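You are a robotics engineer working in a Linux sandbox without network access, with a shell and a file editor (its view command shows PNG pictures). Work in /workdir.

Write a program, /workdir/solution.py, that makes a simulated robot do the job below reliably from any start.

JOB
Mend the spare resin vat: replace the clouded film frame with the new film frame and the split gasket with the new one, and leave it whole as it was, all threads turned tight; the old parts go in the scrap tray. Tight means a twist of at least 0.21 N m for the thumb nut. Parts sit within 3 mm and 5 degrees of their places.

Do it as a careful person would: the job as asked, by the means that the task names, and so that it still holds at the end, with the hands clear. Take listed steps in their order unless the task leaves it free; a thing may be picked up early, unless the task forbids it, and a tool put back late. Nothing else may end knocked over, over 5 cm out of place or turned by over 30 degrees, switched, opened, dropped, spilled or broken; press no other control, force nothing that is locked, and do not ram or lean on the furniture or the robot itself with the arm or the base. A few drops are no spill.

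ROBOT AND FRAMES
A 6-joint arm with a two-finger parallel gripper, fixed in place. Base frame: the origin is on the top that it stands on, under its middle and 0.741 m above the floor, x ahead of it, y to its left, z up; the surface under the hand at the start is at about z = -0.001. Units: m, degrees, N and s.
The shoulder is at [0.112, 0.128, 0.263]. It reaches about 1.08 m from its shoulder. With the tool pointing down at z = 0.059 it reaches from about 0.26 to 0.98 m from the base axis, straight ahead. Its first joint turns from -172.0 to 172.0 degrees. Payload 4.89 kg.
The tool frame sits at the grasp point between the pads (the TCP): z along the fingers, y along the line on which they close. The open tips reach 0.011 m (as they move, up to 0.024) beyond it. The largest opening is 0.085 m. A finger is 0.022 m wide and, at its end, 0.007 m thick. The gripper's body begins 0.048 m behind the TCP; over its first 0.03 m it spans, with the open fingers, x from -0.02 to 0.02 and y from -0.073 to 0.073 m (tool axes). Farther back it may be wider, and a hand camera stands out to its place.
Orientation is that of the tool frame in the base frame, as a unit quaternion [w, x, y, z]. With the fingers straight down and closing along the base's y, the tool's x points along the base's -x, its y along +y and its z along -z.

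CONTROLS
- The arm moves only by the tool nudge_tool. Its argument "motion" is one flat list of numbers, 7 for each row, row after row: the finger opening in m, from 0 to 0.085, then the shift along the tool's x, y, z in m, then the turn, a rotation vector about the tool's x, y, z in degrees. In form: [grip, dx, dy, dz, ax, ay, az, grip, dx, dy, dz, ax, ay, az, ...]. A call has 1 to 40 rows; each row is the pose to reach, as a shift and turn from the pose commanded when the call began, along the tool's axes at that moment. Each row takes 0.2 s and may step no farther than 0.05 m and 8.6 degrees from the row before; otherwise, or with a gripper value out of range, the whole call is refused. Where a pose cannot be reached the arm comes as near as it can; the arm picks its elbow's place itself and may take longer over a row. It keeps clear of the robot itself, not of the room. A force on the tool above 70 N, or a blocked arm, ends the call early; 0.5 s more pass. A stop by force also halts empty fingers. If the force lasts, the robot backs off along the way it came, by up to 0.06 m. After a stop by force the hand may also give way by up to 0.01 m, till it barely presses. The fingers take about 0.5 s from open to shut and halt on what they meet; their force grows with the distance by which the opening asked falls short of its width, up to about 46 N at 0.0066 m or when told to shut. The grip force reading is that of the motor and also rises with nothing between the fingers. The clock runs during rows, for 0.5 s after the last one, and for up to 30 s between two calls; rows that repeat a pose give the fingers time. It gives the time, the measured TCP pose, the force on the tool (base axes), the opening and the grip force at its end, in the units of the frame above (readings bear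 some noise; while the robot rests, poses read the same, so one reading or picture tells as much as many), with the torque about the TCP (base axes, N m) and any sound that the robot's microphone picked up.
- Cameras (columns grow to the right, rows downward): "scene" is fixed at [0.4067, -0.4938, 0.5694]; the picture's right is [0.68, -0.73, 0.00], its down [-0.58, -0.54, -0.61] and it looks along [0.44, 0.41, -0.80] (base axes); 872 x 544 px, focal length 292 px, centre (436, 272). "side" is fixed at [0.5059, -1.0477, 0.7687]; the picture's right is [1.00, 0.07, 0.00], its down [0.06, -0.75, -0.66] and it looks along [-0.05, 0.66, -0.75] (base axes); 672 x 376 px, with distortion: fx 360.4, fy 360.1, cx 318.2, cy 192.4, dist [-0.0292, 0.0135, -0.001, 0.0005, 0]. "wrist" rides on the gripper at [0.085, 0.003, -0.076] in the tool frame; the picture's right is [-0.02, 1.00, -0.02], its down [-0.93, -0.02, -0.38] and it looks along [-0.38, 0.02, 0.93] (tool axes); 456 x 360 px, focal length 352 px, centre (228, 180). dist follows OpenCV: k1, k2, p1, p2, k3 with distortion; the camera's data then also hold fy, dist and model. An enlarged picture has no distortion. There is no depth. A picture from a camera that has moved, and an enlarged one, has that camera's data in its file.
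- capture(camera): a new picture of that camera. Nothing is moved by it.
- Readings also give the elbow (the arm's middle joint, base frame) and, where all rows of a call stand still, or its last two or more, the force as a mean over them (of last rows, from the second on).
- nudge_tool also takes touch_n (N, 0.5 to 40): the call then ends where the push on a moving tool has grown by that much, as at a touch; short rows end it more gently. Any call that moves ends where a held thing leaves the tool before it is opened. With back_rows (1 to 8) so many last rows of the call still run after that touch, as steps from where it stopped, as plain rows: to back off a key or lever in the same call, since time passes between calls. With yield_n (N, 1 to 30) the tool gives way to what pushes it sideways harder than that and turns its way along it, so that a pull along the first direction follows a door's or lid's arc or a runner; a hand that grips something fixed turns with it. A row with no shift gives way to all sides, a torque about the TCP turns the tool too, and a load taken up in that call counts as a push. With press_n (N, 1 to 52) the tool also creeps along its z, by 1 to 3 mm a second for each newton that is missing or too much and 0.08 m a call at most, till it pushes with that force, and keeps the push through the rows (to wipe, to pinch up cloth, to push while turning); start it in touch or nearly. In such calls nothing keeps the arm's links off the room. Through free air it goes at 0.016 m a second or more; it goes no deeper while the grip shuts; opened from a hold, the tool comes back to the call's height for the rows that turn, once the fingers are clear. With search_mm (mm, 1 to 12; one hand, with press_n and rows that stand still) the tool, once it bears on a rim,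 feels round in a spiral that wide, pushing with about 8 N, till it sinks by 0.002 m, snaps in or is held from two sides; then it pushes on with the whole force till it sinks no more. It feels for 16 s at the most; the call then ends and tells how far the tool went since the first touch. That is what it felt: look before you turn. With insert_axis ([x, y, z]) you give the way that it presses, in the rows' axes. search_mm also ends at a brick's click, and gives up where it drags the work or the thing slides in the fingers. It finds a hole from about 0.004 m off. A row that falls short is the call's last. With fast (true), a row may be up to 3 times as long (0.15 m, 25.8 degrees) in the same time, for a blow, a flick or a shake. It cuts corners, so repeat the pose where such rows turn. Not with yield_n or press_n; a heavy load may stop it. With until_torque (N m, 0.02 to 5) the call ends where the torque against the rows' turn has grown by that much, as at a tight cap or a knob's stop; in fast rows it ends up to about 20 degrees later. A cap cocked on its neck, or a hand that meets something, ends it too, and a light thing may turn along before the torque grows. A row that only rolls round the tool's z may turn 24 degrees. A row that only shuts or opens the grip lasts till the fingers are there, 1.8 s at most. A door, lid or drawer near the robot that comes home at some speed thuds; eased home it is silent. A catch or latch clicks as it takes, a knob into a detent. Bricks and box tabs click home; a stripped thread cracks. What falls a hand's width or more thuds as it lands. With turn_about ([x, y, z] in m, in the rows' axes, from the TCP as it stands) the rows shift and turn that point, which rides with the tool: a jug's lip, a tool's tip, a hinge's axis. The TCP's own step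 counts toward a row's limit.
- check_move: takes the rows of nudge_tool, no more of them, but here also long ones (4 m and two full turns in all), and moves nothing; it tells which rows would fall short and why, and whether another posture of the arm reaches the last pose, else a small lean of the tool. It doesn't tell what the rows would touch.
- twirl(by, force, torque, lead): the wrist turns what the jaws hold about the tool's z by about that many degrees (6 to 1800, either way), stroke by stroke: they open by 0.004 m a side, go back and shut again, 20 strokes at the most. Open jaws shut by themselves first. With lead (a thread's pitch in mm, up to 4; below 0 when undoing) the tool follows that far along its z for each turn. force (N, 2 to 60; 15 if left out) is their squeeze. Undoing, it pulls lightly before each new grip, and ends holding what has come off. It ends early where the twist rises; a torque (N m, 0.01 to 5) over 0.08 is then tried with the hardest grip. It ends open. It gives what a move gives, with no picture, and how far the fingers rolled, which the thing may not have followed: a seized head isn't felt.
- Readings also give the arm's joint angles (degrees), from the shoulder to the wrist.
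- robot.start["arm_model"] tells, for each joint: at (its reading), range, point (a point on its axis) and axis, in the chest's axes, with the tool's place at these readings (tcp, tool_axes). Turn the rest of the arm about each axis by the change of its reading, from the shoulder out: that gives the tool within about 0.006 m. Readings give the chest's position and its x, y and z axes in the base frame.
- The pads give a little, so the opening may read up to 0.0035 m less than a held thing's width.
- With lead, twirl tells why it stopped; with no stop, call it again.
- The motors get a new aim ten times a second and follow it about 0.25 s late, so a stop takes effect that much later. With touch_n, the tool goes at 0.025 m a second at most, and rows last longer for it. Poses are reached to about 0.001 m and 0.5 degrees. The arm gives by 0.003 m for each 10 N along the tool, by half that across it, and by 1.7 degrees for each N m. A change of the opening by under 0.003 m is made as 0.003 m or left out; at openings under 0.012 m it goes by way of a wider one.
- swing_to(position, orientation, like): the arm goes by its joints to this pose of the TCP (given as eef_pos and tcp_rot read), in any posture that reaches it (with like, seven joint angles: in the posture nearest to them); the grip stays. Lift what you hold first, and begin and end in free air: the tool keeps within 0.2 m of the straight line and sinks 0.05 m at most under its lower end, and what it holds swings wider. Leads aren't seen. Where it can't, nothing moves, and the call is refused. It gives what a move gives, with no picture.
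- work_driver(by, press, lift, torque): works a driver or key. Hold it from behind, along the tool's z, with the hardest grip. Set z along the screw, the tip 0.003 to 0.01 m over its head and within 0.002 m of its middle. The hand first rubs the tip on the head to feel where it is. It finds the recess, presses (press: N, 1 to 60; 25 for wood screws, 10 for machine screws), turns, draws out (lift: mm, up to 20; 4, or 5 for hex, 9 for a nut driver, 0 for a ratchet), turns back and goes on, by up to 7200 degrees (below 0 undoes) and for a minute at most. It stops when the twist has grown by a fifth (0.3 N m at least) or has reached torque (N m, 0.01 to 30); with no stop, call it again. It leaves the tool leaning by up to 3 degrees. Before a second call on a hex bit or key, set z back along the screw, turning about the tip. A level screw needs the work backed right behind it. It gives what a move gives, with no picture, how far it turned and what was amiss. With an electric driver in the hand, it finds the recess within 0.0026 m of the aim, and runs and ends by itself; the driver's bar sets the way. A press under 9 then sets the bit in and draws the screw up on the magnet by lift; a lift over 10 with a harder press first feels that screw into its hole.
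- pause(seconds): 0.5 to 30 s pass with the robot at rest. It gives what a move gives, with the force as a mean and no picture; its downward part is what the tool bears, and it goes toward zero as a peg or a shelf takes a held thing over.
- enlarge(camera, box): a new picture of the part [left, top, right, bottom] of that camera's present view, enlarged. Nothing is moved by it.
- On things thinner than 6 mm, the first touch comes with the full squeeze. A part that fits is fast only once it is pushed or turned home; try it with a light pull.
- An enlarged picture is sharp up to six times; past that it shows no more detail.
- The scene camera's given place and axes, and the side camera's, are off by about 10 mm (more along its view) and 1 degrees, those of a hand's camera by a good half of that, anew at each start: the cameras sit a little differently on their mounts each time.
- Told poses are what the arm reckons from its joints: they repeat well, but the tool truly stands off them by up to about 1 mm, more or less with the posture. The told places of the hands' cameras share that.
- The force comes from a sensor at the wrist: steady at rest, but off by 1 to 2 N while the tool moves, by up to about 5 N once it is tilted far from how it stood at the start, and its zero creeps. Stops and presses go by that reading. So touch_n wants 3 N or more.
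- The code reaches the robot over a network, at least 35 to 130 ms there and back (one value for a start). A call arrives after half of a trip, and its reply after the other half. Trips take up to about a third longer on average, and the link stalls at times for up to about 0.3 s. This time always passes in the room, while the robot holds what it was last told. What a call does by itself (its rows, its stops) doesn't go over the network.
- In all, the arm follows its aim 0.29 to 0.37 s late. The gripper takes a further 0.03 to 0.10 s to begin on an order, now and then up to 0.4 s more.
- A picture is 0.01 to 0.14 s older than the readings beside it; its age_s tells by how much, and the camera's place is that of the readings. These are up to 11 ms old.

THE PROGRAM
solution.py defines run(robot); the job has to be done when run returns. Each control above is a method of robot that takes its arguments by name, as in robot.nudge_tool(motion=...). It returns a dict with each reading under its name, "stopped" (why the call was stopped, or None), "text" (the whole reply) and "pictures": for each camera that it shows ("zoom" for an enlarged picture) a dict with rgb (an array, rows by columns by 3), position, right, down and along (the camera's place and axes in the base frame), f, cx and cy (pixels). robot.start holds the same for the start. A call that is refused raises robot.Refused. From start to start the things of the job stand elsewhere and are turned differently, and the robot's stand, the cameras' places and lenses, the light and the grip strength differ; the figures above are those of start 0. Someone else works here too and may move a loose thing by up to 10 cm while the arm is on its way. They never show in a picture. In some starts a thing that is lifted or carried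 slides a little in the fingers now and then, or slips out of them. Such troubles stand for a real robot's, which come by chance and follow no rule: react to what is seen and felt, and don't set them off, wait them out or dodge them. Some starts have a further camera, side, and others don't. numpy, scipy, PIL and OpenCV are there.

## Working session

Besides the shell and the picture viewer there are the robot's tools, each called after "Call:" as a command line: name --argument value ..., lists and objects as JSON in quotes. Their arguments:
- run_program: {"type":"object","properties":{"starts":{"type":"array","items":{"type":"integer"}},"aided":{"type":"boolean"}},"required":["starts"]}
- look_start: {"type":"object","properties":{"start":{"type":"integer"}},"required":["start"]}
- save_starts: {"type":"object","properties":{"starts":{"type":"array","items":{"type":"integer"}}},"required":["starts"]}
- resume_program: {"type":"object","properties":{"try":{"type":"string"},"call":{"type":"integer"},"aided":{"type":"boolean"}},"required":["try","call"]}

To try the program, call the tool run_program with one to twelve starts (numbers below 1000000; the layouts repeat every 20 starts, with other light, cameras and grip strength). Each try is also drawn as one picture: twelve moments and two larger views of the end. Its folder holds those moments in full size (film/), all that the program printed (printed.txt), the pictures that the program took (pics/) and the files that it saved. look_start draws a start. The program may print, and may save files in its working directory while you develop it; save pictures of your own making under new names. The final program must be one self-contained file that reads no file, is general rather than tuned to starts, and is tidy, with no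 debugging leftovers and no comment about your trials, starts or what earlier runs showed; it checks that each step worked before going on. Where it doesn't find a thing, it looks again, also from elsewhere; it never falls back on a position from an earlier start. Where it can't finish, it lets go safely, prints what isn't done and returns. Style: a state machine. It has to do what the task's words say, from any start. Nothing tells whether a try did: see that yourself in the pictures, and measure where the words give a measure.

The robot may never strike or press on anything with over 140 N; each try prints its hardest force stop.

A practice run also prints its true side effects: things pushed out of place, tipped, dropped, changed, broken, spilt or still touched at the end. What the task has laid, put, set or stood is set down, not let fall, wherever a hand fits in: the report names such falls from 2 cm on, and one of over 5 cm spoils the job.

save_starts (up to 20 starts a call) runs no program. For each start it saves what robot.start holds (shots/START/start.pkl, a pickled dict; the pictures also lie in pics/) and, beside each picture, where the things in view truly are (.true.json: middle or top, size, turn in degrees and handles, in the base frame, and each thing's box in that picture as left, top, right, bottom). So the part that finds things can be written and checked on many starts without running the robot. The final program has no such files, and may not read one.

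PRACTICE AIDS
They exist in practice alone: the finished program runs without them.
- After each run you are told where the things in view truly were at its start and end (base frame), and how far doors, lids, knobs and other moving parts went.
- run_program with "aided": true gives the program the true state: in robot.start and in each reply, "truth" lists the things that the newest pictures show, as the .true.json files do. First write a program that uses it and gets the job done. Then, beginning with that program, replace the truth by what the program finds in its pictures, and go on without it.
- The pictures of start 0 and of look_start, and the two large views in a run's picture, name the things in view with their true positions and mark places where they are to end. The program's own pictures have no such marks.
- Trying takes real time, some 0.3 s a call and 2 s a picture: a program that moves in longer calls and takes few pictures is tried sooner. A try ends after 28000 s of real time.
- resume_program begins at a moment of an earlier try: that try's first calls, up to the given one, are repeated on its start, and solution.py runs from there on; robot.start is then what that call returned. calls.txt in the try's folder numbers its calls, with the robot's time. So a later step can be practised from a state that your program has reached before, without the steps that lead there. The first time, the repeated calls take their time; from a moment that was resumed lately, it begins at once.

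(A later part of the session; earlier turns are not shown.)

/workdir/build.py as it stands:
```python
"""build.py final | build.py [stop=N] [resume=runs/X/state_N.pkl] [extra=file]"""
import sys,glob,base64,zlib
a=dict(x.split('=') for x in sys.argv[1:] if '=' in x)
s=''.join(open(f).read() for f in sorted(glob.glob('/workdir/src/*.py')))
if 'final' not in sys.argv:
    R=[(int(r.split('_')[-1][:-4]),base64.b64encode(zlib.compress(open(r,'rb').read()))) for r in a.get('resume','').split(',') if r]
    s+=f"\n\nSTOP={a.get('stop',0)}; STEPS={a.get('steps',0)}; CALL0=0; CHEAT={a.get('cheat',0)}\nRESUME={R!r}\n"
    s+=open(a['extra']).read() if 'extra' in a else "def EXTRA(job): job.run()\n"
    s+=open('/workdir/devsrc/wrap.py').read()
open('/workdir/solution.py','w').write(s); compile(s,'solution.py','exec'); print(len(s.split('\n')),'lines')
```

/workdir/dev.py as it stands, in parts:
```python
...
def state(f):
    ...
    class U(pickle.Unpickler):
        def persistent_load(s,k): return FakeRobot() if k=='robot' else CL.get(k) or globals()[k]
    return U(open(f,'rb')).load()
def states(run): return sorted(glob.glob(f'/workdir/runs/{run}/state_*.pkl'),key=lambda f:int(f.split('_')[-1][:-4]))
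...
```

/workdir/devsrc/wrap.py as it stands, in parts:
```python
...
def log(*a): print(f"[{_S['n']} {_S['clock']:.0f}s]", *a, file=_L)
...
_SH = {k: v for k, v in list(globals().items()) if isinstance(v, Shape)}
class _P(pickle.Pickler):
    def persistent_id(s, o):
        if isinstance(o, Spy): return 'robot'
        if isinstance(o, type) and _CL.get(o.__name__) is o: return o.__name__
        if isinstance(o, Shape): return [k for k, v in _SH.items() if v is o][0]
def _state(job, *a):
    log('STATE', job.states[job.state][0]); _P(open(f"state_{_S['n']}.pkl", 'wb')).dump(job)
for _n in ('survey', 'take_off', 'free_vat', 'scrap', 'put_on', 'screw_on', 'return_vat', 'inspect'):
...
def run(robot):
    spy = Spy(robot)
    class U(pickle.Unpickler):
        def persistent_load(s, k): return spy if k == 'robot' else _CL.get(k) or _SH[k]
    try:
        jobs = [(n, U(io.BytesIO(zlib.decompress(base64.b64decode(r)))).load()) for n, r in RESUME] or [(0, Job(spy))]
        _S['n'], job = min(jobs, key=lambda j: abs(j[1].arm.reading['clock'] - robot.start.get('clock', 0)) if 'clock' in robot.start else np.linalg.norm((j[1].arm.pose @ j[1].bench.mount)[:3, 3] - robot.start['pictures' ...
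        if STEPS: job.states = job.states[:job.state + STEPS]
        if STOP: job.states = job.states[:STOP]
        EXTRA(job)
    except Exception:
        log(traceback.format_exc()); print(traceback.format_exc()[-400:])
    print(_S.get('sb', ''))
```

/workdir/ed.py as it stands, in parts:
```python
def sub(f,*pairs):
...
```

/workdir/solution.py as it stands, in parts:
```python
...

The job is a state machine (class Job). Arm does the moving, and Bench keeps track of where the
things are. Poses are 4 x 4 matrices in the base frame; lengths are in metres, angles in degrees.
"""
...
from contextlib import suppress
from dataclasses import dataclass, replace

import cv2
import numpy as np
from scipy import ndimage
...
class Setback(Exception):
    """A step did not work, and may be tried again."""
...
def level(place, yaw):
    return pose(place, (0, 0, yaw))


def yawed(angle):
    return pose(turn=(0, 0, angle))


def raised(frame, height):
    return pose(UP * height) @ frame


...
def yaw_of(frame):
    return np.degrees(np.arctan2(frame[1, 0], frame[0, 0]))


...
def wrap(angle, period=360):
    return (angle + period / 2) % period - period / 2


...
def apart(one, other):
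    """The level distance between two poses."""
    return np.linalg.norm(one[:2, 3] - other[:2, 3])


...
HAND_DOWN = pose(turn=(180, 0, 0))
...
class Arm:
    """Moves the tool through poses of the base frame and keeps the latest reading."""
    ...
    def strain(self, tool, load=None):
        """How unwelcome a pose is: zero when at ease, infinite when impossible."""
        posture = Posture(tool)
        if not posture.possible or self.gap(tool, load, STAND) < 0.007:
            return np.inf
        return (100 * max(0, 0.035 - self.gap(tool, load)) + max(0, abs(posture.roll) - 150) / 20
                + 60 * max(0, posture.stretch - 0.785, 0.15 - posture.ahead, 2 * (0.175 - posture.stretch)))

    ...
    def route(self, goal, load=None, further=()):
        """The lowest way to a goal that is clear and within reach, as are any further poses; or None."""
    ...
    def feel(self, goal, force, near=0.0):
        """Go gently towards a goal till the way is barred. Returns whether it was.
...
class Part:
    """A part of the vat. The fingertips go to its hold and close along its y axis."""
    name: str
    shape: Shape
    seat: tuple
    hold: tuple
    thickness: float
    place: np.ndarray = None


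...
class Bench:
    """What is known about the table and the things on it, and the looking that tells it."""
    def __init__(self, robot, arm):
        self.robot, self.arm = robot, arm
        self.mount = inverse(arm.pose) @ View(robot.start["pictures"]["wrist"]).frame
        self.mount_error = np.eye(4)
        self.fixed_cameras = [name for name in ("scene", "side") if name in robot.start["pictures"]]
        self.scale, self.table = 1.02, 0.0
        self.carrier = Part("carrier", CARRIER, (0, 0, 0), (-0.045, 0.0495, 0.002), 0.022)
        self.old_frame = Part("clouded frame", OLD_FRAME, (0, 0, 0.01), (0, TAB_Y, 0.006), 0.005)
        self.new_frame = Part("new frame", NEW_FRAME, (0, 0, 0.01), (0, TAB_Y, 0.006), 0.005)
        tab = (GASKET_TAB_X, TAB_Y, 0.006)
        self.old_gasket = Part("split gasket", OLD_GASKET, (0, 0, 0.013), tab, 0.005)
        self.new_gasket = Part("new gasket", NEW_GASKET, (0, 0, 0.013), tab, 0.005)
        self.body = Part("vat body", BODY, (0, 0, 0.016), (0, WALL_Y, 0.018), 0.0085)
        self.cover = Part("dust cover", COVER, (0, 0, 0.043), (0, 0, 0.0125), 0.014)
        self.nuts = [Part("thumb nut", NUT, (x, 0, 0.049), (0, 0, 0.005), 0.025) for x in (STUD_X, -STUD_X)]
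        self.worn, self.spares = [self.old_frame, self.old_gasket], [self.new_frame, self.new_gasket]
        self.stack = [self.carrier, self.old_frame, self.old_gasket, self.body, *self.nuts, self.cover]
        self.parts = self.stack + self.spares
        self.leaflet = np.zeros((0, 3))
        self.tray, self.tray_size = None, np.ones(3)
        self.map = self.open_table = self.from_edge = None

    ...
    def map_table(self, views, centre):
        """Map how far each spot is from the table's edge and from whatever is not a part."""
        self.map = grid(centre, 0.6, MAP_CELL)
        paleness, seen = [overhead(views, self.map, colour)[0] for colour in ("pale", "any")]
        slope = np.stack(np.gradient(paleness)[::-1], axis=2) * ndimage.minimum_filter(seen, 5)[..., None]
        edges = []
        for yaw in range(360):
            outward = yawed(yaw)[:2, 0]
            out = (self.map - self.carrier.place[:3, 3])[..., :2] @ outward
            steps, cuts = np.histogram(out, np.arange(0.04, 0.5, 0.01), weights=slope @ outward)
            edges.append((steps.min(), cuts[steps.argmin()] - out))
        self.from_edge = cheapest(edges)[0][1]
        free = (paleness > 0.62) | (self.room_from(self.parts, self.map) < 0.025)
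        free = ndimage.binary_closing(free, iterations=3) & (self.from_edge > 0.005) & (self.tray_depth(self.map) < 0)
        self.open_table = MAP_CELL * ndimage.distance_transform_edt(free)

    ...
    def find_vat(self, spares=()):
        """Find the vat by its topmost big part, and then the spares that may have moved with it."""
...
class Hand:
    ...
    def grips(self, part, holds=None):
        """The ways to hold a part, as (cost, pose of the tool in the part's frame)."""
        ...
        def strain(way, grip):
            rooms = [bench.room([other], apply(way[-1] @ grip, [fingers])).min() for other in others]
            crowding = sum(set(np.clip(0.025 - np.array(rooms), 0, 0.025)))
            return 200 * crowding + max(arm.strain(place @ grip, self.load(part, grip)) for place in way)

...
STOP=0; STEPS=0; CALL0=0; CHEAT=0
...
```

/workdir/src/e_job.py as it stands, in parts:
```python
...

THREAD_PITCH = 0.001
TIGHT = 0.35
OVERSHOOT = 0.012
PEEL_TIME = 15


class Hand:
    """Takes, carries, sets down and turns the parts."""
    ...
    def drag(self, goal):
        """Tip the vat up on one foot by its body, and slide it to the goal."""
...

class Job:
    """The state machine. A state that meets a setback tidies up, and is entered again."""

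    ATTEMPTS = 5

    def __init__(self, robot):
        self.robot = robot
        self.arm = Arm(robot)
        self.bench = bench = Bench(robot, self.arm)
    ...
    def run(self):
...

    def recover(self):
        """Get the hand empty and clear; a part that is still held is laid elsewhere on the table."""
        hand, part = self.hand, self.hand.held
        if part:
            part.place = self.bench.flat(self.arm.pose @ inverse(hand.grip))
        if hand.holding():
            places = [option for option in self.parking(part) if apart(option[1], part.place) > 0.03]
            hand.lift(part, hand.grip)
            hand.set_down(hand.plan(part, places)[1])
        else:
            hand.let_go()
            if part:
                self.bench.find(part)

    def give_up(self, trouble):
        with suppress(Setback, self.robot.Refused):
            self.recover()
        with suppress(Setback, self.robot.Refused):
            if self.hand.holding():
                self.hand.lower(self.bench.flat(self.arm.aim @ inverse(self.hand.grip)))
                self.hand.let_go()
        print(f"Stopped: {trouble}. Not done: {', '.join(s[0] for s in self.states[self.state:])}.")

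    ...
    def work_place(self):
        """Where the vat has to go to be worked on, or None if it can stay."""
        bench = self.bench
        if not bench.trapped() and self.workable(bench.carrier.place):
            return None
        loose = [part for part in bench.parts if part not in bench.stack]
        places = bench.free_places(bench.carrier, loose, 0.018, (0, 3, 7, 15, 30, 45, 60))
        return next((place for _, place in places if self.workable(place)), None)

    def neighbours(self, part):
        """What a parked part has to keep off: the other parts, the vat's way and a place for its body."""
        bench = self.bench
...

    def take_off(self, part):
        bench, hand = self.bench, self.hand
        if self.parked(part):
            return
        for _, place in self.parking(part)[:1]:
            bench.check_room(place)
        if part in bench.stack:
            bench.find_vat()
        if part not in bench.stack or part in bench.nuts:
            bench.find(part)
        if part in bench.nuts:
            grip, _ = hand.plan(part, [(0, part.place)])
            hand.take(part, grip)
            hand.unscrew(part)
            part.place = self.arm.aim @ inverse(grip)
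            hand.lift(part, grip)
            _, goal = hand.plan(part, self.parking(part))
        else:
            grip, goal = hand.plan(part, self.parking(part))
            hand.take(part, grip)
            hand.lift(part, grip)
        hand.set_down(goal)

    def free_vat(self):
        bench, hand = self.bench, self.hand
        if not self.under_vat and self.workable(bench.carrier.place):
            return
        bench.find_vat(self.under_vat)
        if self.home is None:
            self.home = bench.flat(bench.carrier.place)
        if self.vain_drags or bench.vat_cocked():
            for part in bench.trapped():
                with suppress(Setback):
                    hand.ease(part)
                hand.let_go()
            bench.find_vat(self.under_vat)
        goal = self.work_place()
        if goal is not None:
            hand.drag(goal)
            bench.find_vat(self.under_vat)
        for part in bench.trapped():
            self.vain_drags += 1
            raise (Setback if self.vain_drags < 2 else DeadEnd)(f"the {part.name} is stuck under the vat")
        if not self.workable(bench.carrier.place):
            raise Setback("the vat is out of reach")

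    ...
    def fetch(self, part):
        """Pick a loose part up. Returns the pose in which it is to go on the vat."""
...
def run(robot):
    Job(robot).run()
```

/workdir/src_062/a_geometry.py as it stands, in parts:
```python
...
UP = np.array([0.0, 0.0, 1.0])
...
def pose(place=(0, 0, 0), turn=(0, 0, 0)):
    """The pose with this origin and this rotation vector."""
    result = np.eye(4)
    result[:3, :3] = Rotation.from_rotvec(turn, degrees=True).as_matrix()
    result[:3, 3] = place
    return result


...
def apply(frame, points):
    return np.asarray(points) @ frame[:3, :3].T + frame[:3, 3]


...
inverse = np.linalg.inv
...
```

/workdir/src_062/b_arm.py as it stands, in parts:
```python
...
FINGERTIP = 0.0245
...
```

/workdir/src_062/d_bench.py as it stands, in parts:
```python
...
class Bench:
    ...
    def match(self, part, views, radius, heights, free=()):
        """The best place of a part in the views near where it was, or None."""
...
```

```bash
cd /workdir && cat > tmp/seq.py <<'E'
import glob,re
for f in sorted(glob.glob('runs/04[679]*/log.txt')+glob.glob('runs/050*/log.txt')+glob.glob('runs/062*/log.txt')):
    seq=[];out=[]
    for l in open(f).read().split('\n')+['STATE']:
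        if 'STATE' in l:
            if any(isinstance(x,int) and x>7 for x in seq): out.append(f"{name}@{n}{seq}".replace("'","").replace(', ',' '))
            seq=[]
        m=re.match(r'\[(\d+).*lowered (new \w+|vat body|split gasket|clouded frame) (\S+)',l)
        if m:
            if not seq: n=m[1]
            name=m[2]; seq.append(round(float(m[3])))
        if 'SETBACK' in l: seq.append('X')
    if out: print(f[5:-8],*out)
E
python3 tmp/seq.py
```

```text
046_start142 split gasket@391[15]
046_start145 new frame@426[32 1] new gasket@464[30 0]
046_start151 new gasket@514[49 39 0]
046_start152 new frame@647[33 0]
046_start171 new frame@479[52 1]
046_start172 split gasket@482[10]
047_start148 new frame@431[8]
047_start153 new frame@397[33 26 1]
047_start154 new frame@401[54 8]
047_start175 new gasket@637[31 0]
047_start195 split gasket@450[10]
047_start212 new frame@649[38 5]
049_start262 new gasket@566[30 0]
049_start272 new gasket@729[30 0]
049_start276 new gasket@649[24 1] vat body@691[41 -2]
050_start265 split gasket@379[55 X 28 X 59 X 16] clouded frame@510[15] new frame@550[34 1] new gasket@589[46 5] vat body@631[27 0]
050_start266 new gasket@466[28 0]
050_start268 new frame@440[32 1]
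050_start270 vat body@476[22 1]
050_start277 new frame@399[34 0] new gasket@438[64 26 27 X 28 X 27 X 26 X 26 X 25 X 24]
050_start278 split gasket@342[11] new gasket@461[25 3] vat body@501[43 0]
050_start279 new gasket@421[9]
050_start285 vat body@352[11] clouded frame@430[33 X 33 X 33 X 32 X 34 X 31 X 32]
050_start292 new gasket@767[9]
062_start302 new gasket@567[46 0] vat body@607[43 1]
062_start303 new gasket@491[13 13 12 X 11]
062_start308 vat body@537[20 0]
062_start312 split gasket@705[12] new gasket@915[8]
062_start314 new gasket@439[42 0]
062_start315 vat body@604[30 0]
062_start316 vat body@656[29 0]
062_start318 new frame@410[48 1] new gasket@449[28 0]
```

```bash
cd /workdir && grep "STATE fit the new gasket" runs/062_start317/log.txt; cat > tmp/x21.py <<'E'
_lift=Hand.lift; _n=[]
def lift(s,part,grip):
    _lift(s,part,grip)
    if not _n:
        _n.append(1); t=pose(apply(grip,UP*FINGERTIP))
        s.grip=t@pose(turn=(0,-14*np.sign(t[0,3]),0))@inverse(t)@grip
Hand.lift=lift
def EXTRA(job):
    job.fetch(job.bench.new_gasket); job.recover(); log('REL recovered'); _n.clear(); job.run()
E
N=$(grep "STATE fit the new gasket" runs/062_start317/log.txt | head -1 | sed 's/^\[\([0-9]*\).*/\1/'); python3 build.py steps=1 extra=tmp/x21.py resume=runs/062_start317/state_$N.pkl
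```

```text
[402 611s] STATE fit the new gasket
1623 lines
```

Call:
resume_program --try "062_start317" --call 402

```text
start 317: the program ran to its end; ended at 660 s after 34 calls; force stops 0; side effects: none; picture: runs/066_start317/film.png
truly, at the start (base frame, m): vat carrier middle [0.621, 0.143, 0.022], turned -159.0 degrees; new film frame middle [0.894, 0.155, 0.002], turned -173.0 degrees; new gasket middle [0.914, 0.006, 0.002], turned -173.0 degrees; vat body middle [0.621, 0.143, 0.025], turned -159.0 degrees; dust cover middle [0.621, 0.143, 0.049], turned -159.0 degrees; thumb nut middle [0.707, 0.176, 0.053], turned 116.0 degrees; thumb nut middle [0.534, 0.109, 0.053], turned 126.0 degrees; clouded film frame middle [0.621, 0.143, 0.013], turned -159.0 degrees; split gasket middle [0.621, 0.143, 0.016], turned -159.0 degrees; scrap tray top [0.299, 0.159, -0.005], turned 169.0 degrees; leaflet middle [0.45, -0.172, 0.12], turned 167.0 degrees
truly, at the end (base frame, m): vat carrier middle [0.62, 0.143, 0.022], turned -159.0 degrees; new film frame middle [0.621, 0.143, 0.013], turned -159.0 degrees; new gasket middle [0.885, 0.145, 0.002], turned -172.0 degrees; vat body middle [0.671, 0.009, 0.008], turned -159.0 degrees; dust cover middle [0.561, 0.265, 0.004], turned -159.0 degrees; thumb nut middle [0.476, 0.099, 0.0], turned 18.0 degrees; thumb nut middle [0.496, 0.044, 0.0], turned 71.0 degrees; clouded film frame middle [0.31, 0.221, 0.006], turned 170.0 degrees; split gasket middle [0.287, 0.096, 0.006], turned -10.0 degrees; scrap tray top [0.299, 0.159, -0.005], turned 169.0 degrees
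Traceback (most recent call last):
  File "solution.py", line 1619, in run
    EXTRA(job)
    ~~~~~^^^^^
  File "solution.py", line 1532, in EXTRA
    job.fetch(job.bench.new_gasket); job.recover(); log('REL recovered'); _n.clear(); job.run()
                                                                          ^^^^^^^^
AttributeError: 'str' object has no attribute 'clear'
```

```bash
cd /workdir && grep -h "lowered\|SETBACK\|REL\|found new g" runs/066*/log.txt | cut -c1-120
```

```text
[416 628s]  found new gasket (913.6,5.9,-9.3 y7.4 t0.0) 
[434 657s]  lowered new gasket -0.1
[436 660s] REL recovered
    job.fetch(job.bench.new_gasket); job.recover(); log('REL recovered'); _n.clear(); job.run()
```

```bash
cd /workdir && sed -i 's/_n\b/_sagged/g' tmp/x21.py && python3 build.py steps=1 extra=tmp/x21.py resume=runs/062_start317/state_402.pkl
```

```text
1623 lines
```

Call:
resume_program --try "062_start317" --call 402

```text
start 317: the program ran to its end; ended at 815 s after 121 calls; force stops 0; side effects: none; picture: runs/067_start317/film.png
truly, at the start (base frame, m): vat carrier middle [0.621, 0.143, 0.022], turned -159.0 degrees; new film frame middle [0.894, 0.155, 0.002], turned -173.0 degrees; new gasket middle [0.914, 0.006, 0.002], turned -173.0 degrees; vat body middle [0.621, 0.143, 0.025], turned -159.0 degrees; dust cover middle [0.621, 0.143, 0.049], turned -159.0 degrees; thumb nut middle [0.707, 0.176, 0.053], turned 116.0 degrees; thumb nut middle [0.534, 0.109, 0.053], turned 126.0 degrees; clouded film frame middle [0.621, 0.143, 0.013], turned -159.0 degrees; split gasket middle [0.621, 0.143, 0.016], turned -159.0 degrees; scrap tray top [0.299, 0.159, -0.005], turned 169.0 degrees; leaflet middle [0.45, -0.172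, 0.12], turned 167.0 degrees
truly, at the end (base frame, m): vat carrier middle [0.62, 0.141, 0.022], turned -160.0 degrees; new film frame middle [0.621, 0.14, 0.013], turned -160.0 degrees; new gasket middle [0.621, 0.141, 0.016], turned -160.0 degrees; vat body middle [0.671, 0.009, 0.008], turned -159.0 degrees; dust cover middle [0.561, 0.265, 0.004], turned -159.0 degrees; thumb nut middle [0.476, 0.099, 0.0], turned 18.0 degrees; thumb nut middle [0.496, 0.044, 0.0], turned 71.0 degrees; clouded film frame middle [0.31, 0.221, 0.006], turned 170.0 degrees; split gasket middle [0.287, 0.096, 0.006], turned -10.0 degrees; scrap tray top [0.299, 0.159, -0.005], turned 169.0 degrees; leaflet middle [0.45, -0.172, 0.12], turned 167.0 degrees; scrap tray middle [0.299, 0.159, 0.006], turned 169.0 degrees
The vat is mended.
['474:the new gasket does not go into its seat']
```

```bash
cd /workdir && grep -h "lowered\|SETBACK\|REL\|found new g" runs/067*/log.txt | cut -c1-120
```

```text
[416 628s]  found new gasket (913.5,5.8,-9.3 y7.4 t0.0) 
[435 658s]  lowered new gasket 33.1
[436 661s]  lowered new gasket -0.5
[438 664s] REL recovered
[452 682s]  found new gasket (886.8,144.5,-9.3 y7.4 t0.0) 
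[468 706s]  lowered new gasket 79.7
[471 718s]  lowered new gasket 34.7
[474 737s]  lowered new gasket 33.0
[474 737s] SETBACK put_on the new gasket does not go into its seat
[482 752s]  lowered new gasket 32.0
[483 755s]  lowered new gasket 0.6
[499 776s]  found new gasket (892.6,123.5,-9.3 y19.4 t0.0) 
[514 803s]  lowered new gasket 0.7
[523 815s]  found new gasket (621.4,140.7,4.2 y20.0 t0.0) 
```

```bash
cd /workdir; cp -r src src_067; cat src/c_vision.py
```

```text
# ---------------------------------------------------------------------------- shapes

@dataclass
class Solid:
    """An upright box, or a disc if it has one half size only, with an optional window."""
    half: tuple
    heights: tuple
    centre: tuple = (0, 0)
    window: tuple = ()

    def depth(self, xy, hollow=True):
        """How far points lie inside the outline; negative outside."""
        xy = xy - np.array(self.centre)

        def inside(half):
            if len(half) == 1:
                return half[0] - np.linalg.norm(xy, axis=-1)
            return np.min(np.array(half) - np.abs(xy), axis=-1)
        return np.minimum(inside(self.half), -inside(self.window) if self.window and hollow else np.inf)

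    def outline(self):
        """Rows of x, y and the outward normal along the outline."""
        rows = []
        for half, sign in ((self.half, 1), (self.window, -1)):
            if len(half) == 1:
                for angle in np.radians(np.arange(0, 360, 12 if half[0] > 0.006 else 45)):
                    normal = np.array([np.cos(angle), np.sin(angle)])
                    rows.append((*(normal * half[0] + self.centre), *(sign * normal)))
            elif half:
                for normal in SIDES:
                    along = normal[::-1] * half
                    count = min(24, int(np.linalg.norm(along) / 0.002))
                    for t in (2 * np.arange(count) + 1 - count) / (count + 0.5):
                        rows.append((*(normal * half + t * along + self.centre), *(sign * normal)))
        return np.array(rows)


@dataclass
class Shape:
    """A thing at its nominal size, with its origin in the middle of its underside."""
    colour: str
    solids: list

    def __post_init__(self):
        rows = np.vstack([np.insert(solid.outline(), 2, z, axis=1)
                          for solid in self.solids for z in solid.heights])
        self.points = rows[:, :3]
        self.normals = np.insert(rows[:, 3:], 2, 0, axis=1)
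        self.half = np.abs(self.points[:, :2]).max(axis=0)
        self.height = self.points[:, 2].max()
        self.face = self.solids[0].heights[1]
        self.round = len(self.solids[0].half) == 1

    def depth(self, xy, hollow=True):
        return np.max([solid.depth(xy, hollow) for solid in self.solids], axis=0)

    def edges(self, eye):
        """The edge points that stand out when seen from a point, and their normals."""
        beside = self.points + 0.00005 * self.normals
        slope = (eye - beside)[:, :2] / (eye - beside)[:, 2:]
        seen = np.ones(len(beside), bool)
        for solid in self.solids:
            rise = np.linspace(*solid.heights, 7)[:, None, None] - beside[:, 2:]
            seen &= np.all(solid.depth(beside[:, :2] + rise * slope) < 0, axis=0)
        if self.colour == "black":
            seen |= (beside[:, 2] == self.face) & (self.depth(beside[:, :2]) < 0)
        return self.points[seen], self.normals[seen]


PLATE_HALF, WINDOW_HALF, PLATE_THICKNESS = (0.1017, 0.0517), (0.0618, 0.0378), 0.003
TAB_Y, TAB_HEIGHT, GASKET_TAB_X = 0.056, 0.021, 0.039
STUD_X, STUD_TOP, CARRIER_TOP, BODY_HEIGHT, WALL_Y = 0.089, 0.061, 0.01, 0.033, 0.0415
FEET = np.array([(x, y, 0) for x in (0.095, -0.095) for y in (0.049, -0.049)])


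def plate(colour, tab_x):
    tabs = [Solid((0.014, 0.0025), (0, TAB_HEIGHT), (side * tab_x, side * TAB_Y)) for side in (1, -1)]
    return Shape(colour, [Solid(PLATE_HALF, (0, PLATE_THICKNESS), window=WINDOW_HALF)] + tabs)


NEW_FRAME, OLD_FRAME = plate("blue", 0), plate("grey", 0)
NEW_GASKET, OLD_GASKET = plate("red", GASKET_TAB_X), plate("brown", GASKET_TAB_X)
COVER = Shape("red", [Solid((0.0693, 0.0452), (0.006, 0.009)), Solid((0.019, 0.007), (0.009, 0.026))])
NUT = Shape("yellow", [Solid((0.013,), (0.006, 0.018))])
BODY = Shape("black", [Solid((0.0698, 0.0458), (0, BODY_HEIGHT), window=WINDOW_HALF)]
             + [Solid((0.0163, 0.0125), (0, BODY_HEIGHT), (side * 0.0852, 0)) for side in (1, -1)])
CARRIER = Shape("grey", [Solid((0.1055, 0.0605), (0.004, CARRIER_TOP), window=(0.063, 0.0385))]
                + [Solid((0.003,), (CARRIER_TOP, STUD_TOP), (side * STUD_X, 0)) for side in (1, -1)])
TRAY = Shape("green", [Solid((0.128, 0.157), (0, 0.029))])
LEAFLET_WIDTH, LEAFLET_HEIGHT, LEAFLET_SLOPE = 0.42, 0.29, 0.55


# ---------------------------------------------------------------------------- vision

CONTRAST = {"red": (1, -1, 0), "yellow": (0.3, 0.7, -1), "blue": (-1, 0, 1),
            "brown": (-0.2, -0.3, -0.5), "grey": (-0.33, -0.34, -0.33)}
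COARSE, FINE = (24, 16, 10, 6, 3, 2), (10, 6, 3, 2)


class View:
    """A picture, balanced so that the table top is white, with the pose of its camera."""

    def __init__(self, picture):
        self.lens = np.array([[picture["f"], 0, picture["cx"] - 0.5],
                              [0, picture.get("fy", picture["f"]), picture["cy"] - 0.5], [0, 0, 1]])
        self.frame = np.eye(4)
        self.frame[:3] = np.array([picture[key] for key in ("right", "down", "along", "position")]).T
        rgb = np.asarray(picture["rgb"], np.float32)
        if picture.get("dist") is not None:
            rgb = cv2.undistort(rgb, self.lens, np.asarray(picture["dist"], float))
        paleness = rgb.min(axis=2)
        pale = paleness >= 0.8 * np.percentile(paleness, 93)
        self.rgb = rgb / np.maximum(np.median(rgb[pale], axis=0), 1)
        self.valid = np.ones(paleness.shape, np.float32)

    def project(self, points, frame=None):
        rays = apply(inverse(self.frame if frame is None else frame), points) @ self.lens.T
        return np.where(rays[..., 2:] > 0.01, rays[..., :2] / np.maximum(rays[..., 2:], 0.01), -1e4)

    def hide(self, points):
        """Disregard the part of the picture that these points span."""
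        pixels = self.project(points)
        pixels = np.round(pixels[np.abs(pixels).max(axis=1) < 1e4]).astype(np.int32)
        if len(pixels):
            cv2.fillConvexPoly(self.valid, cv2.convexHull(pixels), 0)

    def contrast(self, colour):
        if colour == "black":
            return -0.3 * np.log(self.rgb[..., 0] + 0.1)
        if colour == "green":
            return 0.3 * cv2.GaussianBlur(self.mask(colour), (0, 0), 0.7)
        return self.rgb @ np.array(CONTRAST[colour], np.float32)

    def mask(self, colour):
        r, g, b = np.moveaxis(cv2.GaussianBlur(self.rgb, (0, 0), 0.7), 2, 0)
        high, low = np.maximum(r, np.maximum(g, b)), np.minimum(r, np.minimum(g, b))
        return self.valid * {
            "red": lambda: (r - g > 0.22) & (r > 1.35 * g) | (r - g > 0.13) & (low > 0.7),
            "yellow": lambda: (g - b > 0.25) & (g > 1.5 * b) & (r > 0.95 * g) & (r < 1.5 * g),
            "blue": lambda: np.clip((b - r - 0.15) / 0.2, 0, 1),
            "green": lambda: ndimage.binary_fill_holes((g - r > 0.05) & (g - b > 0.06) & (g > 1.2 * low)),
            "brown": lambda: np.clip(3 - 4 * low, 0, 1) * (high - low < 0.45) * (g < r + 0.02),
            "black": lambda: np.clip(np.log(0.65 / (high + 0.01)) / 1.2, 0, 1),
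            "pale": lambda: low,
            "gaudy": lambda: high - low > 0.22,
            "any": lambda: 1}[colour]()


def sample(image, pixels):
    pixels = pixels.astype(np.float32)
    return cv2.remap(image, pixels[..., 0], pixels[..., 1], cv2.INTER_LINEAR)


def grid(centre, radius, cell):
    """A level square of points round a centre; rows run along y and columns along x."""
    steps = cell * np.arange(-int(radius / cell), int(radius / cell) + 1)
    return np.stack(np.meshgrid(steps, steps, [0.0]), axis=-1)[:, :, 0] + centre


def edge_field(image, knee):
    """Two layers that hold the direction of each edge, whichever side is the brighter."""
    dy, dx = np.gradient(cv2.GaussianBlur(image, (0, 0), 0.7))
    power = dx * dx + dy * dy + knee ** 2
    return [(dx * dx - dy * dy) / power, 2 * dx * dy / power]


def overhead(views, places, colour):
    """Layers that tell what the views show at these places."""
    total, count = 0, 1e-3
    for view in views:
        pixels = view.project(places)
        valid = sample(view.valid, pixels)
        if colour == "grey":
            valid = cv2.erode(valid, np.ones((7, 7)))
            layers = edge_field(sample(view.contrast(colour), pixels), 0.02)
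        else:
            layers = [sample(view.mask(colour), pixels)]
        total, count = total + valid * np.array(layers), count + valid
    return total / count


def spot(shape, scale, views, centre, radius):
    """Likely level poses of a shape at the centre's height: (score, pose), the best first."""
    cell = 0.002 if shape.round or shape.colour == "grey" else 0.004
    places = grid(centre, radius + scale * shape.half.max(), cell)
    layers = overhead(views, places + UP * scale * shape.face, shape.colour)
    patch = grid(np.zeros(3), scale * np.linalg.norm(shape.half) + 0.025, cell)
    yaws = [0] if shape.round else np.arange(0, 180, 2 if shape.colour == "grey" else 4)
    best, best_yaw = np.zeros(places.shape[:2]), np.zeros(places.shape[:2])
    for yaw in yaws:
        depth = shape.depth(apply(yawed(-yaw), patch)[..., :2] / scale)
        inside = np.clip(0.5 + depth / cell, 0, 1)
        if shape.colour == "grey":
            kernels = edge_field(inside, 0.15)
            kernels = np.array(kernels) / np.hypot(*kernels).sum()
        else:
            border = (depth < -0.004) & (depth > -0.02)
            kernels = [inside / inside.sum() - border / border.sum()]
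        score = sum(cv2.filter2D(layer, -1, kernel.astype(np.float32), borderType=0)
                    for layer, kernel in zip(layers, kernels))
        best_yaw[score > best] = yaw
        best = np.maximum(best, score)
    peaks = (best > 0.15) & (best == ndimage.maximum_filter(best, int(2 * shape.half.min() / cell)))
    peaks &= np.abs(places - centre).max(axis=2) <= radius
    found = [(best[at], level(places[at], best_yaw[at])) for at in zip(*np.nonzero(peaks))]
    return sorted(found, key=lambda candidate: -candidate[0])[:4]


def match_edges(shape, scale, frame, view, camera, reach):
    """Pair the shape's edge points with the best edge within reach pixels across the outline."""
    points, normals = shape.edges(apply(inverse(frame), camera[:3, 3]) / scale)

    def pixel(offset):
        return view.project(apply(frame, scale * (points + 0.001 * offset)), camera)
    at = pixel(0)
    along = unit(pixel(np.cross(UP, normals)) - at + 1e-9)
    across = along[:, ::-1] * (-1, 1)
    steps = np.arange(-reach - 1.5, reach + 1.6, 0.5)
    track = at[:, None] + steps[:, None] * across[:, None]
    image = view.contrast(shape.colour)
    profile = np.mean([sample(image, track + k * along[:, None]) for k in (-2, -1, 0, 1, 2)], axis=0)
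    fall = profile[:, :-4] + profile[:, 1:-3] - profile[:, 3:-1] - profile[:, 4:]
    steps = steps[2:-2]
    if shape.colour == "grey":
        fall = np.abs(fall)
    before, middle, after = fall[:, :-2], fall[:, 1:-1], fall[:, 2:]
    merit = middle * (middle >= before) * (middle >= after) / (1 + (steps[1:-1] / reach) ** 2)
    pick = np.arange(len(at)), merit.argmax(axis=1)
    bend = np.maximum(2 * middle[pick] - before[pick] - after[pick], 1e-6)
    offset = steps[1:-1][pick[1]] + 0.25 * (after[pick] - before[pick]) / bend
    shown = sample(view.valid, track).min(axis=1) > 0.99
    good = shown & (merit[pick] > 0.07)
    return points[good], (at + offset[:, None] * across)[good], across[good], shown


def fit(shape, scale, frame, views, free=(), reaches=FINE):
    """Pull a shape's outline onto the edges in the views.

    Its level place and yaw always move; free may add "height", "tilt", "scale", "sides" for
    length and width apart, and "mount" for the error in the cameras' pose. Returns the pose, the
    scale along each axis, that error, and the share of the outline which lies on edges.
    """
    tilt, mount = 5 * ("tilt" in free), "mount" in free
    spread = np.array([0.02, 0.02, 0.01 * ("height" in free), tilt, tilt, 10 * (not shape.round),
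                       0.05 * ("scale" in free)] + [0.006 * mount] * 3 + [0.8 * mount] * 3
                      + [0.1 * ("sides" in free)] * 2 + [0])

    def unpack(state):
        change = state * spread
        return (pose(change[:3]) @ frame @ pose(turn=change[3:6]),
                scale + change[6] + change[13:], pose(change[7:10], change[10:13]))

    def misses(state):
        place, size, error = unpack(state)
        return np.concatenate([
            np.sum((view.project(apply(place, size * points), view.frame @ error) - edges) * across, 1)
            for view, (points, edges, across, _) in zip(views, matches)])

    state, active = np.zeros(len(spread)), np.eye(len(spread))[spread > 0]
    for reach in reaches:
        place, size, error = unpack(state)
        matches = [match_edges(shape, size, place, view, view.frame @ error, reach) for view in views]
        for tolerance in (reach, reach / 2, reach / 4, reach / 4):
            miss = misses(state)
            slope = np.array([(misses(state + 1e-4 * axis) - miss) / 1e-4 for axis in active])
            weighted = slope / (1 + (miss / tolerance) ** 2)
            state -= active.T @ np.linalg.solve(weighted @ slope.T + np.eye(len(active)),
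                                                weighted @ miss + active @ state)
    shown = np.concatenate([match[3] for match in matches])
    support = np.sum(np.abs(misses(state)) < 1.2) / max(shown.sum(), 0.5 * len(shown) / len(views))
    return (*unpack(state), support)


def triangulate(views):
    """The places of small marks that two of the views share."""
    marks, places = [], [np.zeros((0, 3))]
    for view in views:
        grey = np.clip(200 * view.rgb.mean(axis=2), 0, 255).astype(np.uint8)
        keys, looks = cv2.SIFT_create(contrastThreshold=0.03).detectAndCompute(grey, np.uint8(view.valid))
        if len(keys) > 5:
            marks.append((view, np.array([key.pt for key in keys]), looks))
    for (one, spots, looks), (other, other_spots, other_looks) in itertools.combinations(marks, 2):
        pairs = cv2.BFMatcher(crossCheck=True).match(looks, other_looks)
        a, b = spots[[p.queryIdx for p in pairs]], other_spots[[p.trainIdx for p in pairs]]
        found = cv2.triangulatePoints(*[v.lens @ inverse(v.frame)[:3] for v in (one, other)], a.T, b.T)
        found = (found[:3] / found[3]).T
        miss = np.linalg.norm([one.project(found) - a, other.project(found) - b], axis=2).max(axis=0)
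        places.append(found[(miss < 1) & [p.distance < 250 for p in pairs]])
    return np.vstack(places)


def leaning_card(points, table, viewer):
    """Points all over the leaflet, a card that leans away from the viewer, from marks on it."""
    count, card = 15, np.zeros((0, 3))
    for yaw in range(0, 360, 2):
        frame = level((*viewer[:2], table), yaw)
        along, away, height = apply(inverse(frame), points).T
        foot = away - LEAFLET_SLOPE * height
        near = (np.abs(foot - np.arange(0.08, 0.6, 0.004)[:, None]) < 0.008)
        on = near[near.sum(axis=1).argmax()]
        if on.sum() > count:
            count, (left, right) = on.sum(), np.percentile(along[on], (2, 98))
            unseen = np.clip(LEAFLET_WIDTH - (right - left), 0.03, 0.15)
            card = lattice(np.arange(left - unseen, right + unseen, 0.01), [np.median(foot[on])],
                           np.arange(0, LEAFLET_HEIGHT, 0.01))
            card = apply(frame, card + card[:, 2:] * (0, LEAFLET_SLOPE, 0))
    return card
```

```bash
cd /workdir && cat ed.py | head -20; PYTHONPATH=. python3 - <<'E'
from ed import sub
s=open('src/e_job.py').read()
a=s.index('class Job:'); b=s.index('    def recover(self):')
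s=s[:a]+'''class State(Enum):
    SURVEY = "look the bench over"
    COVER_OFF = "take the cover off"
    FREE_VAT = "stand the vat free"
    FIRST_NUT_OFF = "take the first nut off"
    SECOND_NUT_OFF = "take the second nut off"
    BODY_OFF = "take the body off"
    SCRAP_GASKET = "scrap the split gasket"
    SCRAP_FRAME = "scrap the clouded frame"
    FRAME_ON = "fit the new frame"
    GASKET_ON = "fit the new gasket"
    BODY_ON = "fit the body"
    FIRST_NUT_ON = "tighten the first nut"
    SECOND_NUT_ON = "tighten the second nut"
    RETURN_VAT = "put the vat back"
    COVER_ON = "fit the cover"
    INSPECT = "check the work"
    RECOVER = "tidy up after a setback"
    MENDED = "the job is done"
    STUCK = "the job cannot be finished"


class Job:
    """The state machine. A step that meets a setback leads to RECOVER, and is then entered again."""

    ATTEMPTS = 5

    def __init__(self, robot):
        self.robot = robot
        self.arm = Arm(robot)
        self.bench = bench = Bench(robot, self.arm)
        self.hand = Hand(self.arm, bench)
        self.home, self.under_vat, self.vain_drags = None, [], 0
        self.steps = {  # what is done in a state, and the state that follows once it has worked
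            State.SURVEY: (self.survey, State.COVER_OFF),
            State.COVER_OFF: (partial(self.take_off, bench.cover), State.FREE_VAT),
            State.FREE_VAT: (self.free_vat, State.FIRST_NUT_OFF),
            State.FIRST_NUT_OFF: (partial(self.take_off, bench.nuts[0]), State.SECOND_NUT_OFF),
            State.SECOND_NUT_OFF: (partial(self.take_off, bench.nuts[1]), State.BODY_OFF),
            State.BODY_OFF: (partial(self.take_off, bench.body), State.SCRAP_GASKET),
            State.SCRAP_GASKET: (partial(self.scrap, bench.old_gasket), State.SCRAP_FRAME),
            State.SCRAP_FRAME: (partial(self.scrap, bench.old_frame), State.FRAME_ON),
            State.FRAME_ON: (partial(self.put_on, bench.new_frame), State.GASKET_ON),
            State.GASKET_ON: (partial(self.put_on, bench.new_gasket), State.BODY_ON),
            State.BODY_ON: (partial(self.put_on, bench.body), State.FIRST_NUT_ON),
            State.FIRST_NUT_ON: (partial(self.screw_on, bench.nuts[0]), State.SECOND_NUT_ON),
            State.SECOND_NUT_ON: (partial(self.screw_on, bench.nuts[1]), State.RETURN_VAT),
            State.RETURN_VAT: (self.return_vat, State.COVER_ON),
            State.COVER_ON: (partial(self.put_on, bench.cover), State.INSPECT),
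            State.INSPECT: (self.inspect, State.MENDED)}
        self.pending, self.setbacks = State.SURVEY, []

    def run(self):
        state = self.pending
        while state not in (State.MENDED, State.STUCK):
            state = self.work(state)
        if state is State.MENDED:
            print("The vat is mended.")
        else:
            self.give_up()

    def work(self, state):
        """Do the work of a state. Returns the next state."""
        try:
            if state is State.RECOVER:
                self.recover()
            else:
                action, following = self.steps[state]
                action()
                self.pending, self.setbacks = following, []
            return self.pending
        except (Setback, self.robot.Refused) as setback:
            self.setbacks.append(setback)
            hopeless = len(self.setbacks) == self.ATTEMPTS or isinstance(setback, DeadEnd)
            return State.STUCK if hopeless else State.RECOVER

'''+s[b:]
open('src/e_job.py','w').write(s)
sub('e',("    def give_up(self, trouble):\n",'    def give_up(self):\n        """Let go safely and tell what is left to do."""\n'),
("""        print(f"Stopped: {trouble}. Not done: {', '.join(s[0] for s in self.states[self.state:])}.")""",
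"""        undone = itertools.dropwhile(lambda state: state is not self.pending, self.steps)
        print(f"Stopped: {self.setbacks[-1]}. Not done: {', '.join(state.value for state in undone)}.")"""),
("""        bench = self.bench

        def at_home(place):
            return apart(place, self.home) < 0.035 and abs(wrap(yaw_of(place) - yaw_of(self.home))) < 20
        if self.home is not None and not at_home(bench.carrier.place):
            bench.find_vat()
            self.hand.drag(self.home)
            bench.find_vat()
""","""        def at_home():
            place = self.bench.carrier.place
            return apart(place, self.home) < 0.035 and abs(wrap(yaw_of(place) - yaw_of(self.home))) < 20
        if self.home is None or at_home():
            return
        self.bench.find_vat()
        self.hand.drag(self.home)
        self.bench.find_vat()
        if not at_home():
            raise Setback("the vat is not back in its place")
"""),
("    def free_vat(self):\n",'    def free_vat(self):\n        """Move the vat off any spare that it stands on, to where the arm can turn both nuts."""\n'),
("    def take_off(self, part):\n",'    def take_off(self, part):\n        """Take a part off the vat and lay it on the table."""\n'),
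("""THREAD_PITCH = 0.001
TIGHT = 0.35
OVERSHOOT = 0.012
PEEL_TIME = 15
""","""THREAD_PITCH = 0.001
TIGHT = 0.35  # N m; a margin above the 0.21 that the job asks for
OVERSHOOT = 0.012  # how far below its goal a part is lowered in search of a touch
PEEL_TIME = 15  # s for a worn plate to come away from the part above it
"""))
sub('a',("from dataclasses import dataclass, replace\n","from dataclasses import dataclass, replace\nfrom enum import Enum\nfrom functools import partial\n"),
("""The job is a state machine (class Job). Arm does the moving, and Bench keeps track of where the
things are. Poses are 4 x 4 matrices in the base frame; lengths are in metres, angles in degrees.""",
"""The job is a state machine (class Job). Hand handles the parts, Arm does the moving, and Bench keeps
track of where the things are. Poses are 4 x 4 matrices in the base frame; lengths are in metres,
angles in degrees."""))
sub('d',("""    hold: tuple
    thickness: float
""","""    hold: tuple = None
    thickness: float = None
"""),('CARRIER, (0, 0, 0), (-0.045, 0.0495, 0.002), 0.022)','CARRIER, (0, 0, 0))'),
("""            outward = yawed(yaw)[:2, 0]
            out = (self.map - self.carrier.place[:3, 3])[..., :2] @ outward
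            steps, cuts = np.histogram(out, np.arange(0.04, 0.5, 0.01), weights=slope @ outward)""",
"""            heading = yawed(yaw)[:2, 0]
            out = (self.map - self.carrier.place[:3, 3])[..., :2] @ heading
            steps, cuts = np.histogram(out, np.arange(0.04, 0.5, 0.01), weights=slope @ heading)"""))
sub('devsrc/wrap.py',("        if isinstance(o, Spy): return 'robot'\n","        if isinstance(o, Spy): return 'robot'\n        if isinstance(o, State): return o.name\n        if isinstance(o, Exception): return 'robot'\n"),
("job.states[job.state][0]","job.pending.value"),
("_CL.get(k) or _SH[k]","_CL.get(k) or State.__members__.get(k) or _SH[k]"),
("""        if STEPS: job.states = job.states[:job.state + STEPS]
        if STOP: job.states = job.states[:STOP]
""","""        if STEPS or STOP:
            k = list(job.steps); k = k[(STOP or k.index(job.pending) + STEPS) - 1]; job.steps[k] = (job.steps[k][0], State.MENDED)
"""))
sub('dev.py',("CL.get(k) or globals()[k]","CL.get(k) or State.__members__.get(k) or globals()[k]"))
E
python3 build.py final; awk 'length>118{print FILENAME": "FNR": "length}' src/*.py; python3 -m pyflakes solution.py 2>&1 | head -3
python3 - <<'E'
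import re,ast
s=open('/workdir/solution.py').read(); t=ast.parse(s)
names=[n.name for n in ast.walk(t) if isinstance(n,(ast.FunctionDef,ast.ClassDef))]+[n.id for n in ast.walk(t) if isinstance(n,ast.Name)]+[n.attr for n in ast.walk(t) if isinstance(n,ast.Attribute) and isinstance(n.ctx,ast.Store)]
print([n for n in set(names) if len(re.findall(r'\b'+n+r'\b',s))<2])
E
```

```text
def sub(f,*pairs):
    f='/workdir/src/'+{'a':'a_geometry','b':'b_arm','c':'c_vision','d':'d_bench','e':'e_job'}[f]+'.py' if len(f)==1 else f
    s=open(f).read()
    for p in pairs:
        if len(p)==2:
            assert s.count(p[0])==1,(f,p[0],s.count(p[0])); s=s.replace(*p)
        else:
            a=s.index(p[0]); b=s.index(p[1],a); s=s[:a]+p[2]+s[b:]
    open(f,'w').write(s)
1560 lines
src/e_job.py: 26: 123
src/e_job.py: 60: 120
src/e_job.py: 66: 123
src/e_job.py: 128: 119
python3.13: No module named pyflakes
['staticmethod', 'bool', 'isinstance', 'Exception', '__post_init__']
```

```bash
cd /workdir && cat tq.py; python3 tq.py '0[3-6]*' | awk '/^0/{r=$1} /stop@/{n=0;m=0; for(i=2;i<=NF;i++) if($i~/\//){n++; split($i,a,"/"); if(a[1]+0>m)m=a[1]+0}; if(n>19) print r,n,m; t++} END{print t}'; grep -A48 "STATE tighten the first" runs/062_start318/log.txt >/dev/null; awk '/STATE tighten the first/{f=1} f&&/until_torque/&&/TWIST|torque (against|grew)|stopped/{g=1} g{print; if(++k>30) exit}' runs/062_start318/log.txt | sed -n '12,30p' | cut -c1-130
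```

```text
import sys,re,glob
for f in sorted(glob.glob(f'runs/{sys.argv[1]}/log.txt')):
    on=False; out=''
    for l in open(f):
        m=re.search(r'j6 (\S+) F \[.*?\] T \[.*, (\S+)\] w (\S+)',l)
        if 'until_torque' in l: on='stopped' in l; out+=f'\n  stop@{m[1]} ' if on else '.'
        elif 'STATE' in l: on=False
        elif on and m and float(m[3])<.03: out+=f"{float(m[2])*100:.0f}/{m[3][-2:]} "
    print(f[5:-8],out)
033_start48 32 40
033_start53 40 39
046_start142 28 40
047_start154 25 41
049_start271 43 26
062_start314 26 44
062_start318 43 44
065_start3 21 46
153
[572 905s]     . n 2  [0.0755, -0.5528, 0.0722] j6 -104.7 F [0.8, 0.9, 0.0] T [0.16, -0.1, 0.15] w 0.0232  
[573 906s]     . n 2  [0.0759, -0.5529, 0.0721] j6 -96.0 F [0.7, 0.5, 0.5] T [0.01, 0.15, 0.24] w 0.0236  
[574 907s]     . n 2  [0.0758, -0.5529, 0.0721] j6 -88.0 F [3.1, -0.2, 0.1] T [0.06, 0.05, 0.26] w 0.0236  
[575 908s]     . n 2  [0.0757, -0.5528, 0.0721] j6 -80.1 F [2.6, 3.3, 2.4] T [0.32, -0.16, 0.26] w 0.0236  
[576 909s]     . n 2  [0.0759, -0.5528, 0.0721] j6 -71.9 F [0.3, 1.6, -0.3] T [0.08, 0.02, 0.26] w 0.0236  
[577 910s]     . n 2  [0.0758, -0.5528, 0.0721] j6 -64.0 F [0.9, 5.4, 4.1] T [0.22, 0.06, 0.24] w 0.0236  
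[578 911s]     . n 2  [0.0758, -0.5529, 0.0721] j6 -56.2 F [2.6, 3.8, 3.2] T [0.21, -0.11, 0.25] w 0.0239  
[579 912s]     . n 2  [0.076, -0.5529, 0.0721] j6 -47.8 F [1.2, 5.9, 4.7] T [0.21, 0.01, 0.3] w 0.0239  
[580 914s]     . n 2  [0.0759, -0.5529, 0.0721] j6 -40.1 F [3.1, 5.2, 5.0] T [0.08, -0.12, 0.23] w 0.0239  
[581 915s]     . n 2  [0.0757, -0.5528, 0.072] j6 -32.1 F [2.7, 4.5, 2.5] T [0.05, -0.18, 0.27] w 0.0245  
[582 916s]     . n 2  [0.0758, -0.5529, 0.072] j6 -24.1 F [2.7, 0.6, -0.1] T [0.14, 0.06, 0.27] w 0.0245  
[583 917s]     . n 2  [0.0758, -0.5529, 0.072] j6 -15.9 F [1.9, 3.2, 0.0] T [-0.06, -0.28, 0.33] w 0.0248  
[584 918s]     . n 2  [0.0758, -0.5528, 0.0719] j6 -7.9 F [2.0, 2.5, -0.2] T [0.03, -0.15, 0.28] w 0.0248  
[585 919s]     . n 2  [0.0759, -0.5527, 0.0719] j6 0.1 F [1.0, 0.9, -0.1] T [0.22, 0.05, 0.2] w 0.0252  
[586 920s]     . n 2  [0.0758, -0.553, 0.0718] j6 8.3 F [-0.3, -0.4, 0.3] T [0.16, 0.12, 0.07] w 0.0252  
[587 922s]     . n 2  [0.0758, -0.5527, 0.0718] j6 15.9 F [1.6, -0.7, -0.4] T [0.19, -0.06, -0.07] w 0.0248  
[588 923s]     . n 2  [0.0755, -0.553, 0.072] j6 24.2 F [0.2, -0.7, -0.2] T [0.21, 0.11, 0.01] w 0.0236  
[589 924s]     . n 2  [0.0761, -0.5527, 0.0719] j6 31.5 F [2.1, 5.0, 5.6] T [0.47, -0.13, 0.33] w 0.0236  
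[590 925s]     . n 2  [0.0757, -0.5528, 0.0717] j6 39.9 F [1.4, 4.0, 0.1] T [-0.41, -0.34, 0.34] w 0.0239  
```

```bash
cd /workdir && for r in 049_start271 033_start53 046_start142; do python3 tq.py $r | sed 's#/[0-9]*##g'; done
```

```text
049_start271 .......
  stop@-93.0 14 20 31 43 56 64 .....
  stop@-50.5 1 2 2 0 4 10 12 10 11 13 16 21 17 18 14 11 24 10 23 25 19 22 22 11 5 5 12 9 15 12 26 18 20 26 19 18 12 11 19 19 21 26 0 
  stop@163.8 6 20 22 2 17 17 48 23 25 36 71 
033_start53 .......
  stop@-119.2 -13 8 15 23 23 18 25 26 30 32 32 25 30 25 18 2 -10 26 35 39 30 27 16 3 2 18 39 29 24 4 -9 -21 31 30 29 27 11 3 -5 38 .......
  stop@-156.7 -9 16 22 36 39 43 
046_start142 .....
  stop@91.1 -10 21 27 40 22 13 17 31 17 8 -3 19 22 29 33 37 32 34 33 32 26 14 0 -20 25 35 32 35 .....
  stop@86.9 -10 23 29 32 3 19 -2 40 54 57 
```

```bash
cd /workdir && PYTHONPATH=. python3 - <<'E'
from ed import sub
sub('e',("""            options.append((abs(lean) / 10, level(tip, yaw) @ HAND_DOWN @ pose(turn=(0, lean, 0)) @ pose(-UP * FINGERTIP)))
""","""            grip = level(tip, yaw) @ HAND_DOWN @ pose(turn=(0, lean, 0)) @ pose(-UP * FINGERTIP)
            options.append((abs(lean) / 10, grip))
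"""),
("""            return arm.route(way[0] @ grip, further=[place @ grip for place in (*way[1:], raised(way[-1], -OVERSHOOT))])
""","""            first, *further = [place @ grip for place in (*way, raised(way[-1], -OVERSHOOT))]
            return arm.route(first, further=further)
"""),
("""            (cost + max(strain(way_up, grip), arm.strain(above @ grip)), grip) for cost, grip in grips or self.grips(part))
""","""            (cost + max(strain(way_up, grip), arm.strain(above @ grip)), grip)
            for cost, grip in grips or self.grips(part))
"""),
("""        tool = goal @ self.grip
        if not self.arm.feel(raised(tool, -OVERSHOOT), force + 3 * (self.held is self.bench.body), OVERSHOOT + 0.0015):
""","""        tool, force = goal @ self.grip, force + 3 * (self.held is self.bench.body)
        if not self.arm.feel(raised(tool, -OVERSHOOT), force, OVERSHOOT + 0.0015):
"""))
E
python3 build.py final && cp -r src src_068 && cp solution.py tmp/final_068.py; tail -5 solution.py
```

```text
1563 lines
            self.scrap(part)


def run(robot):
    Job(robot).run()
```

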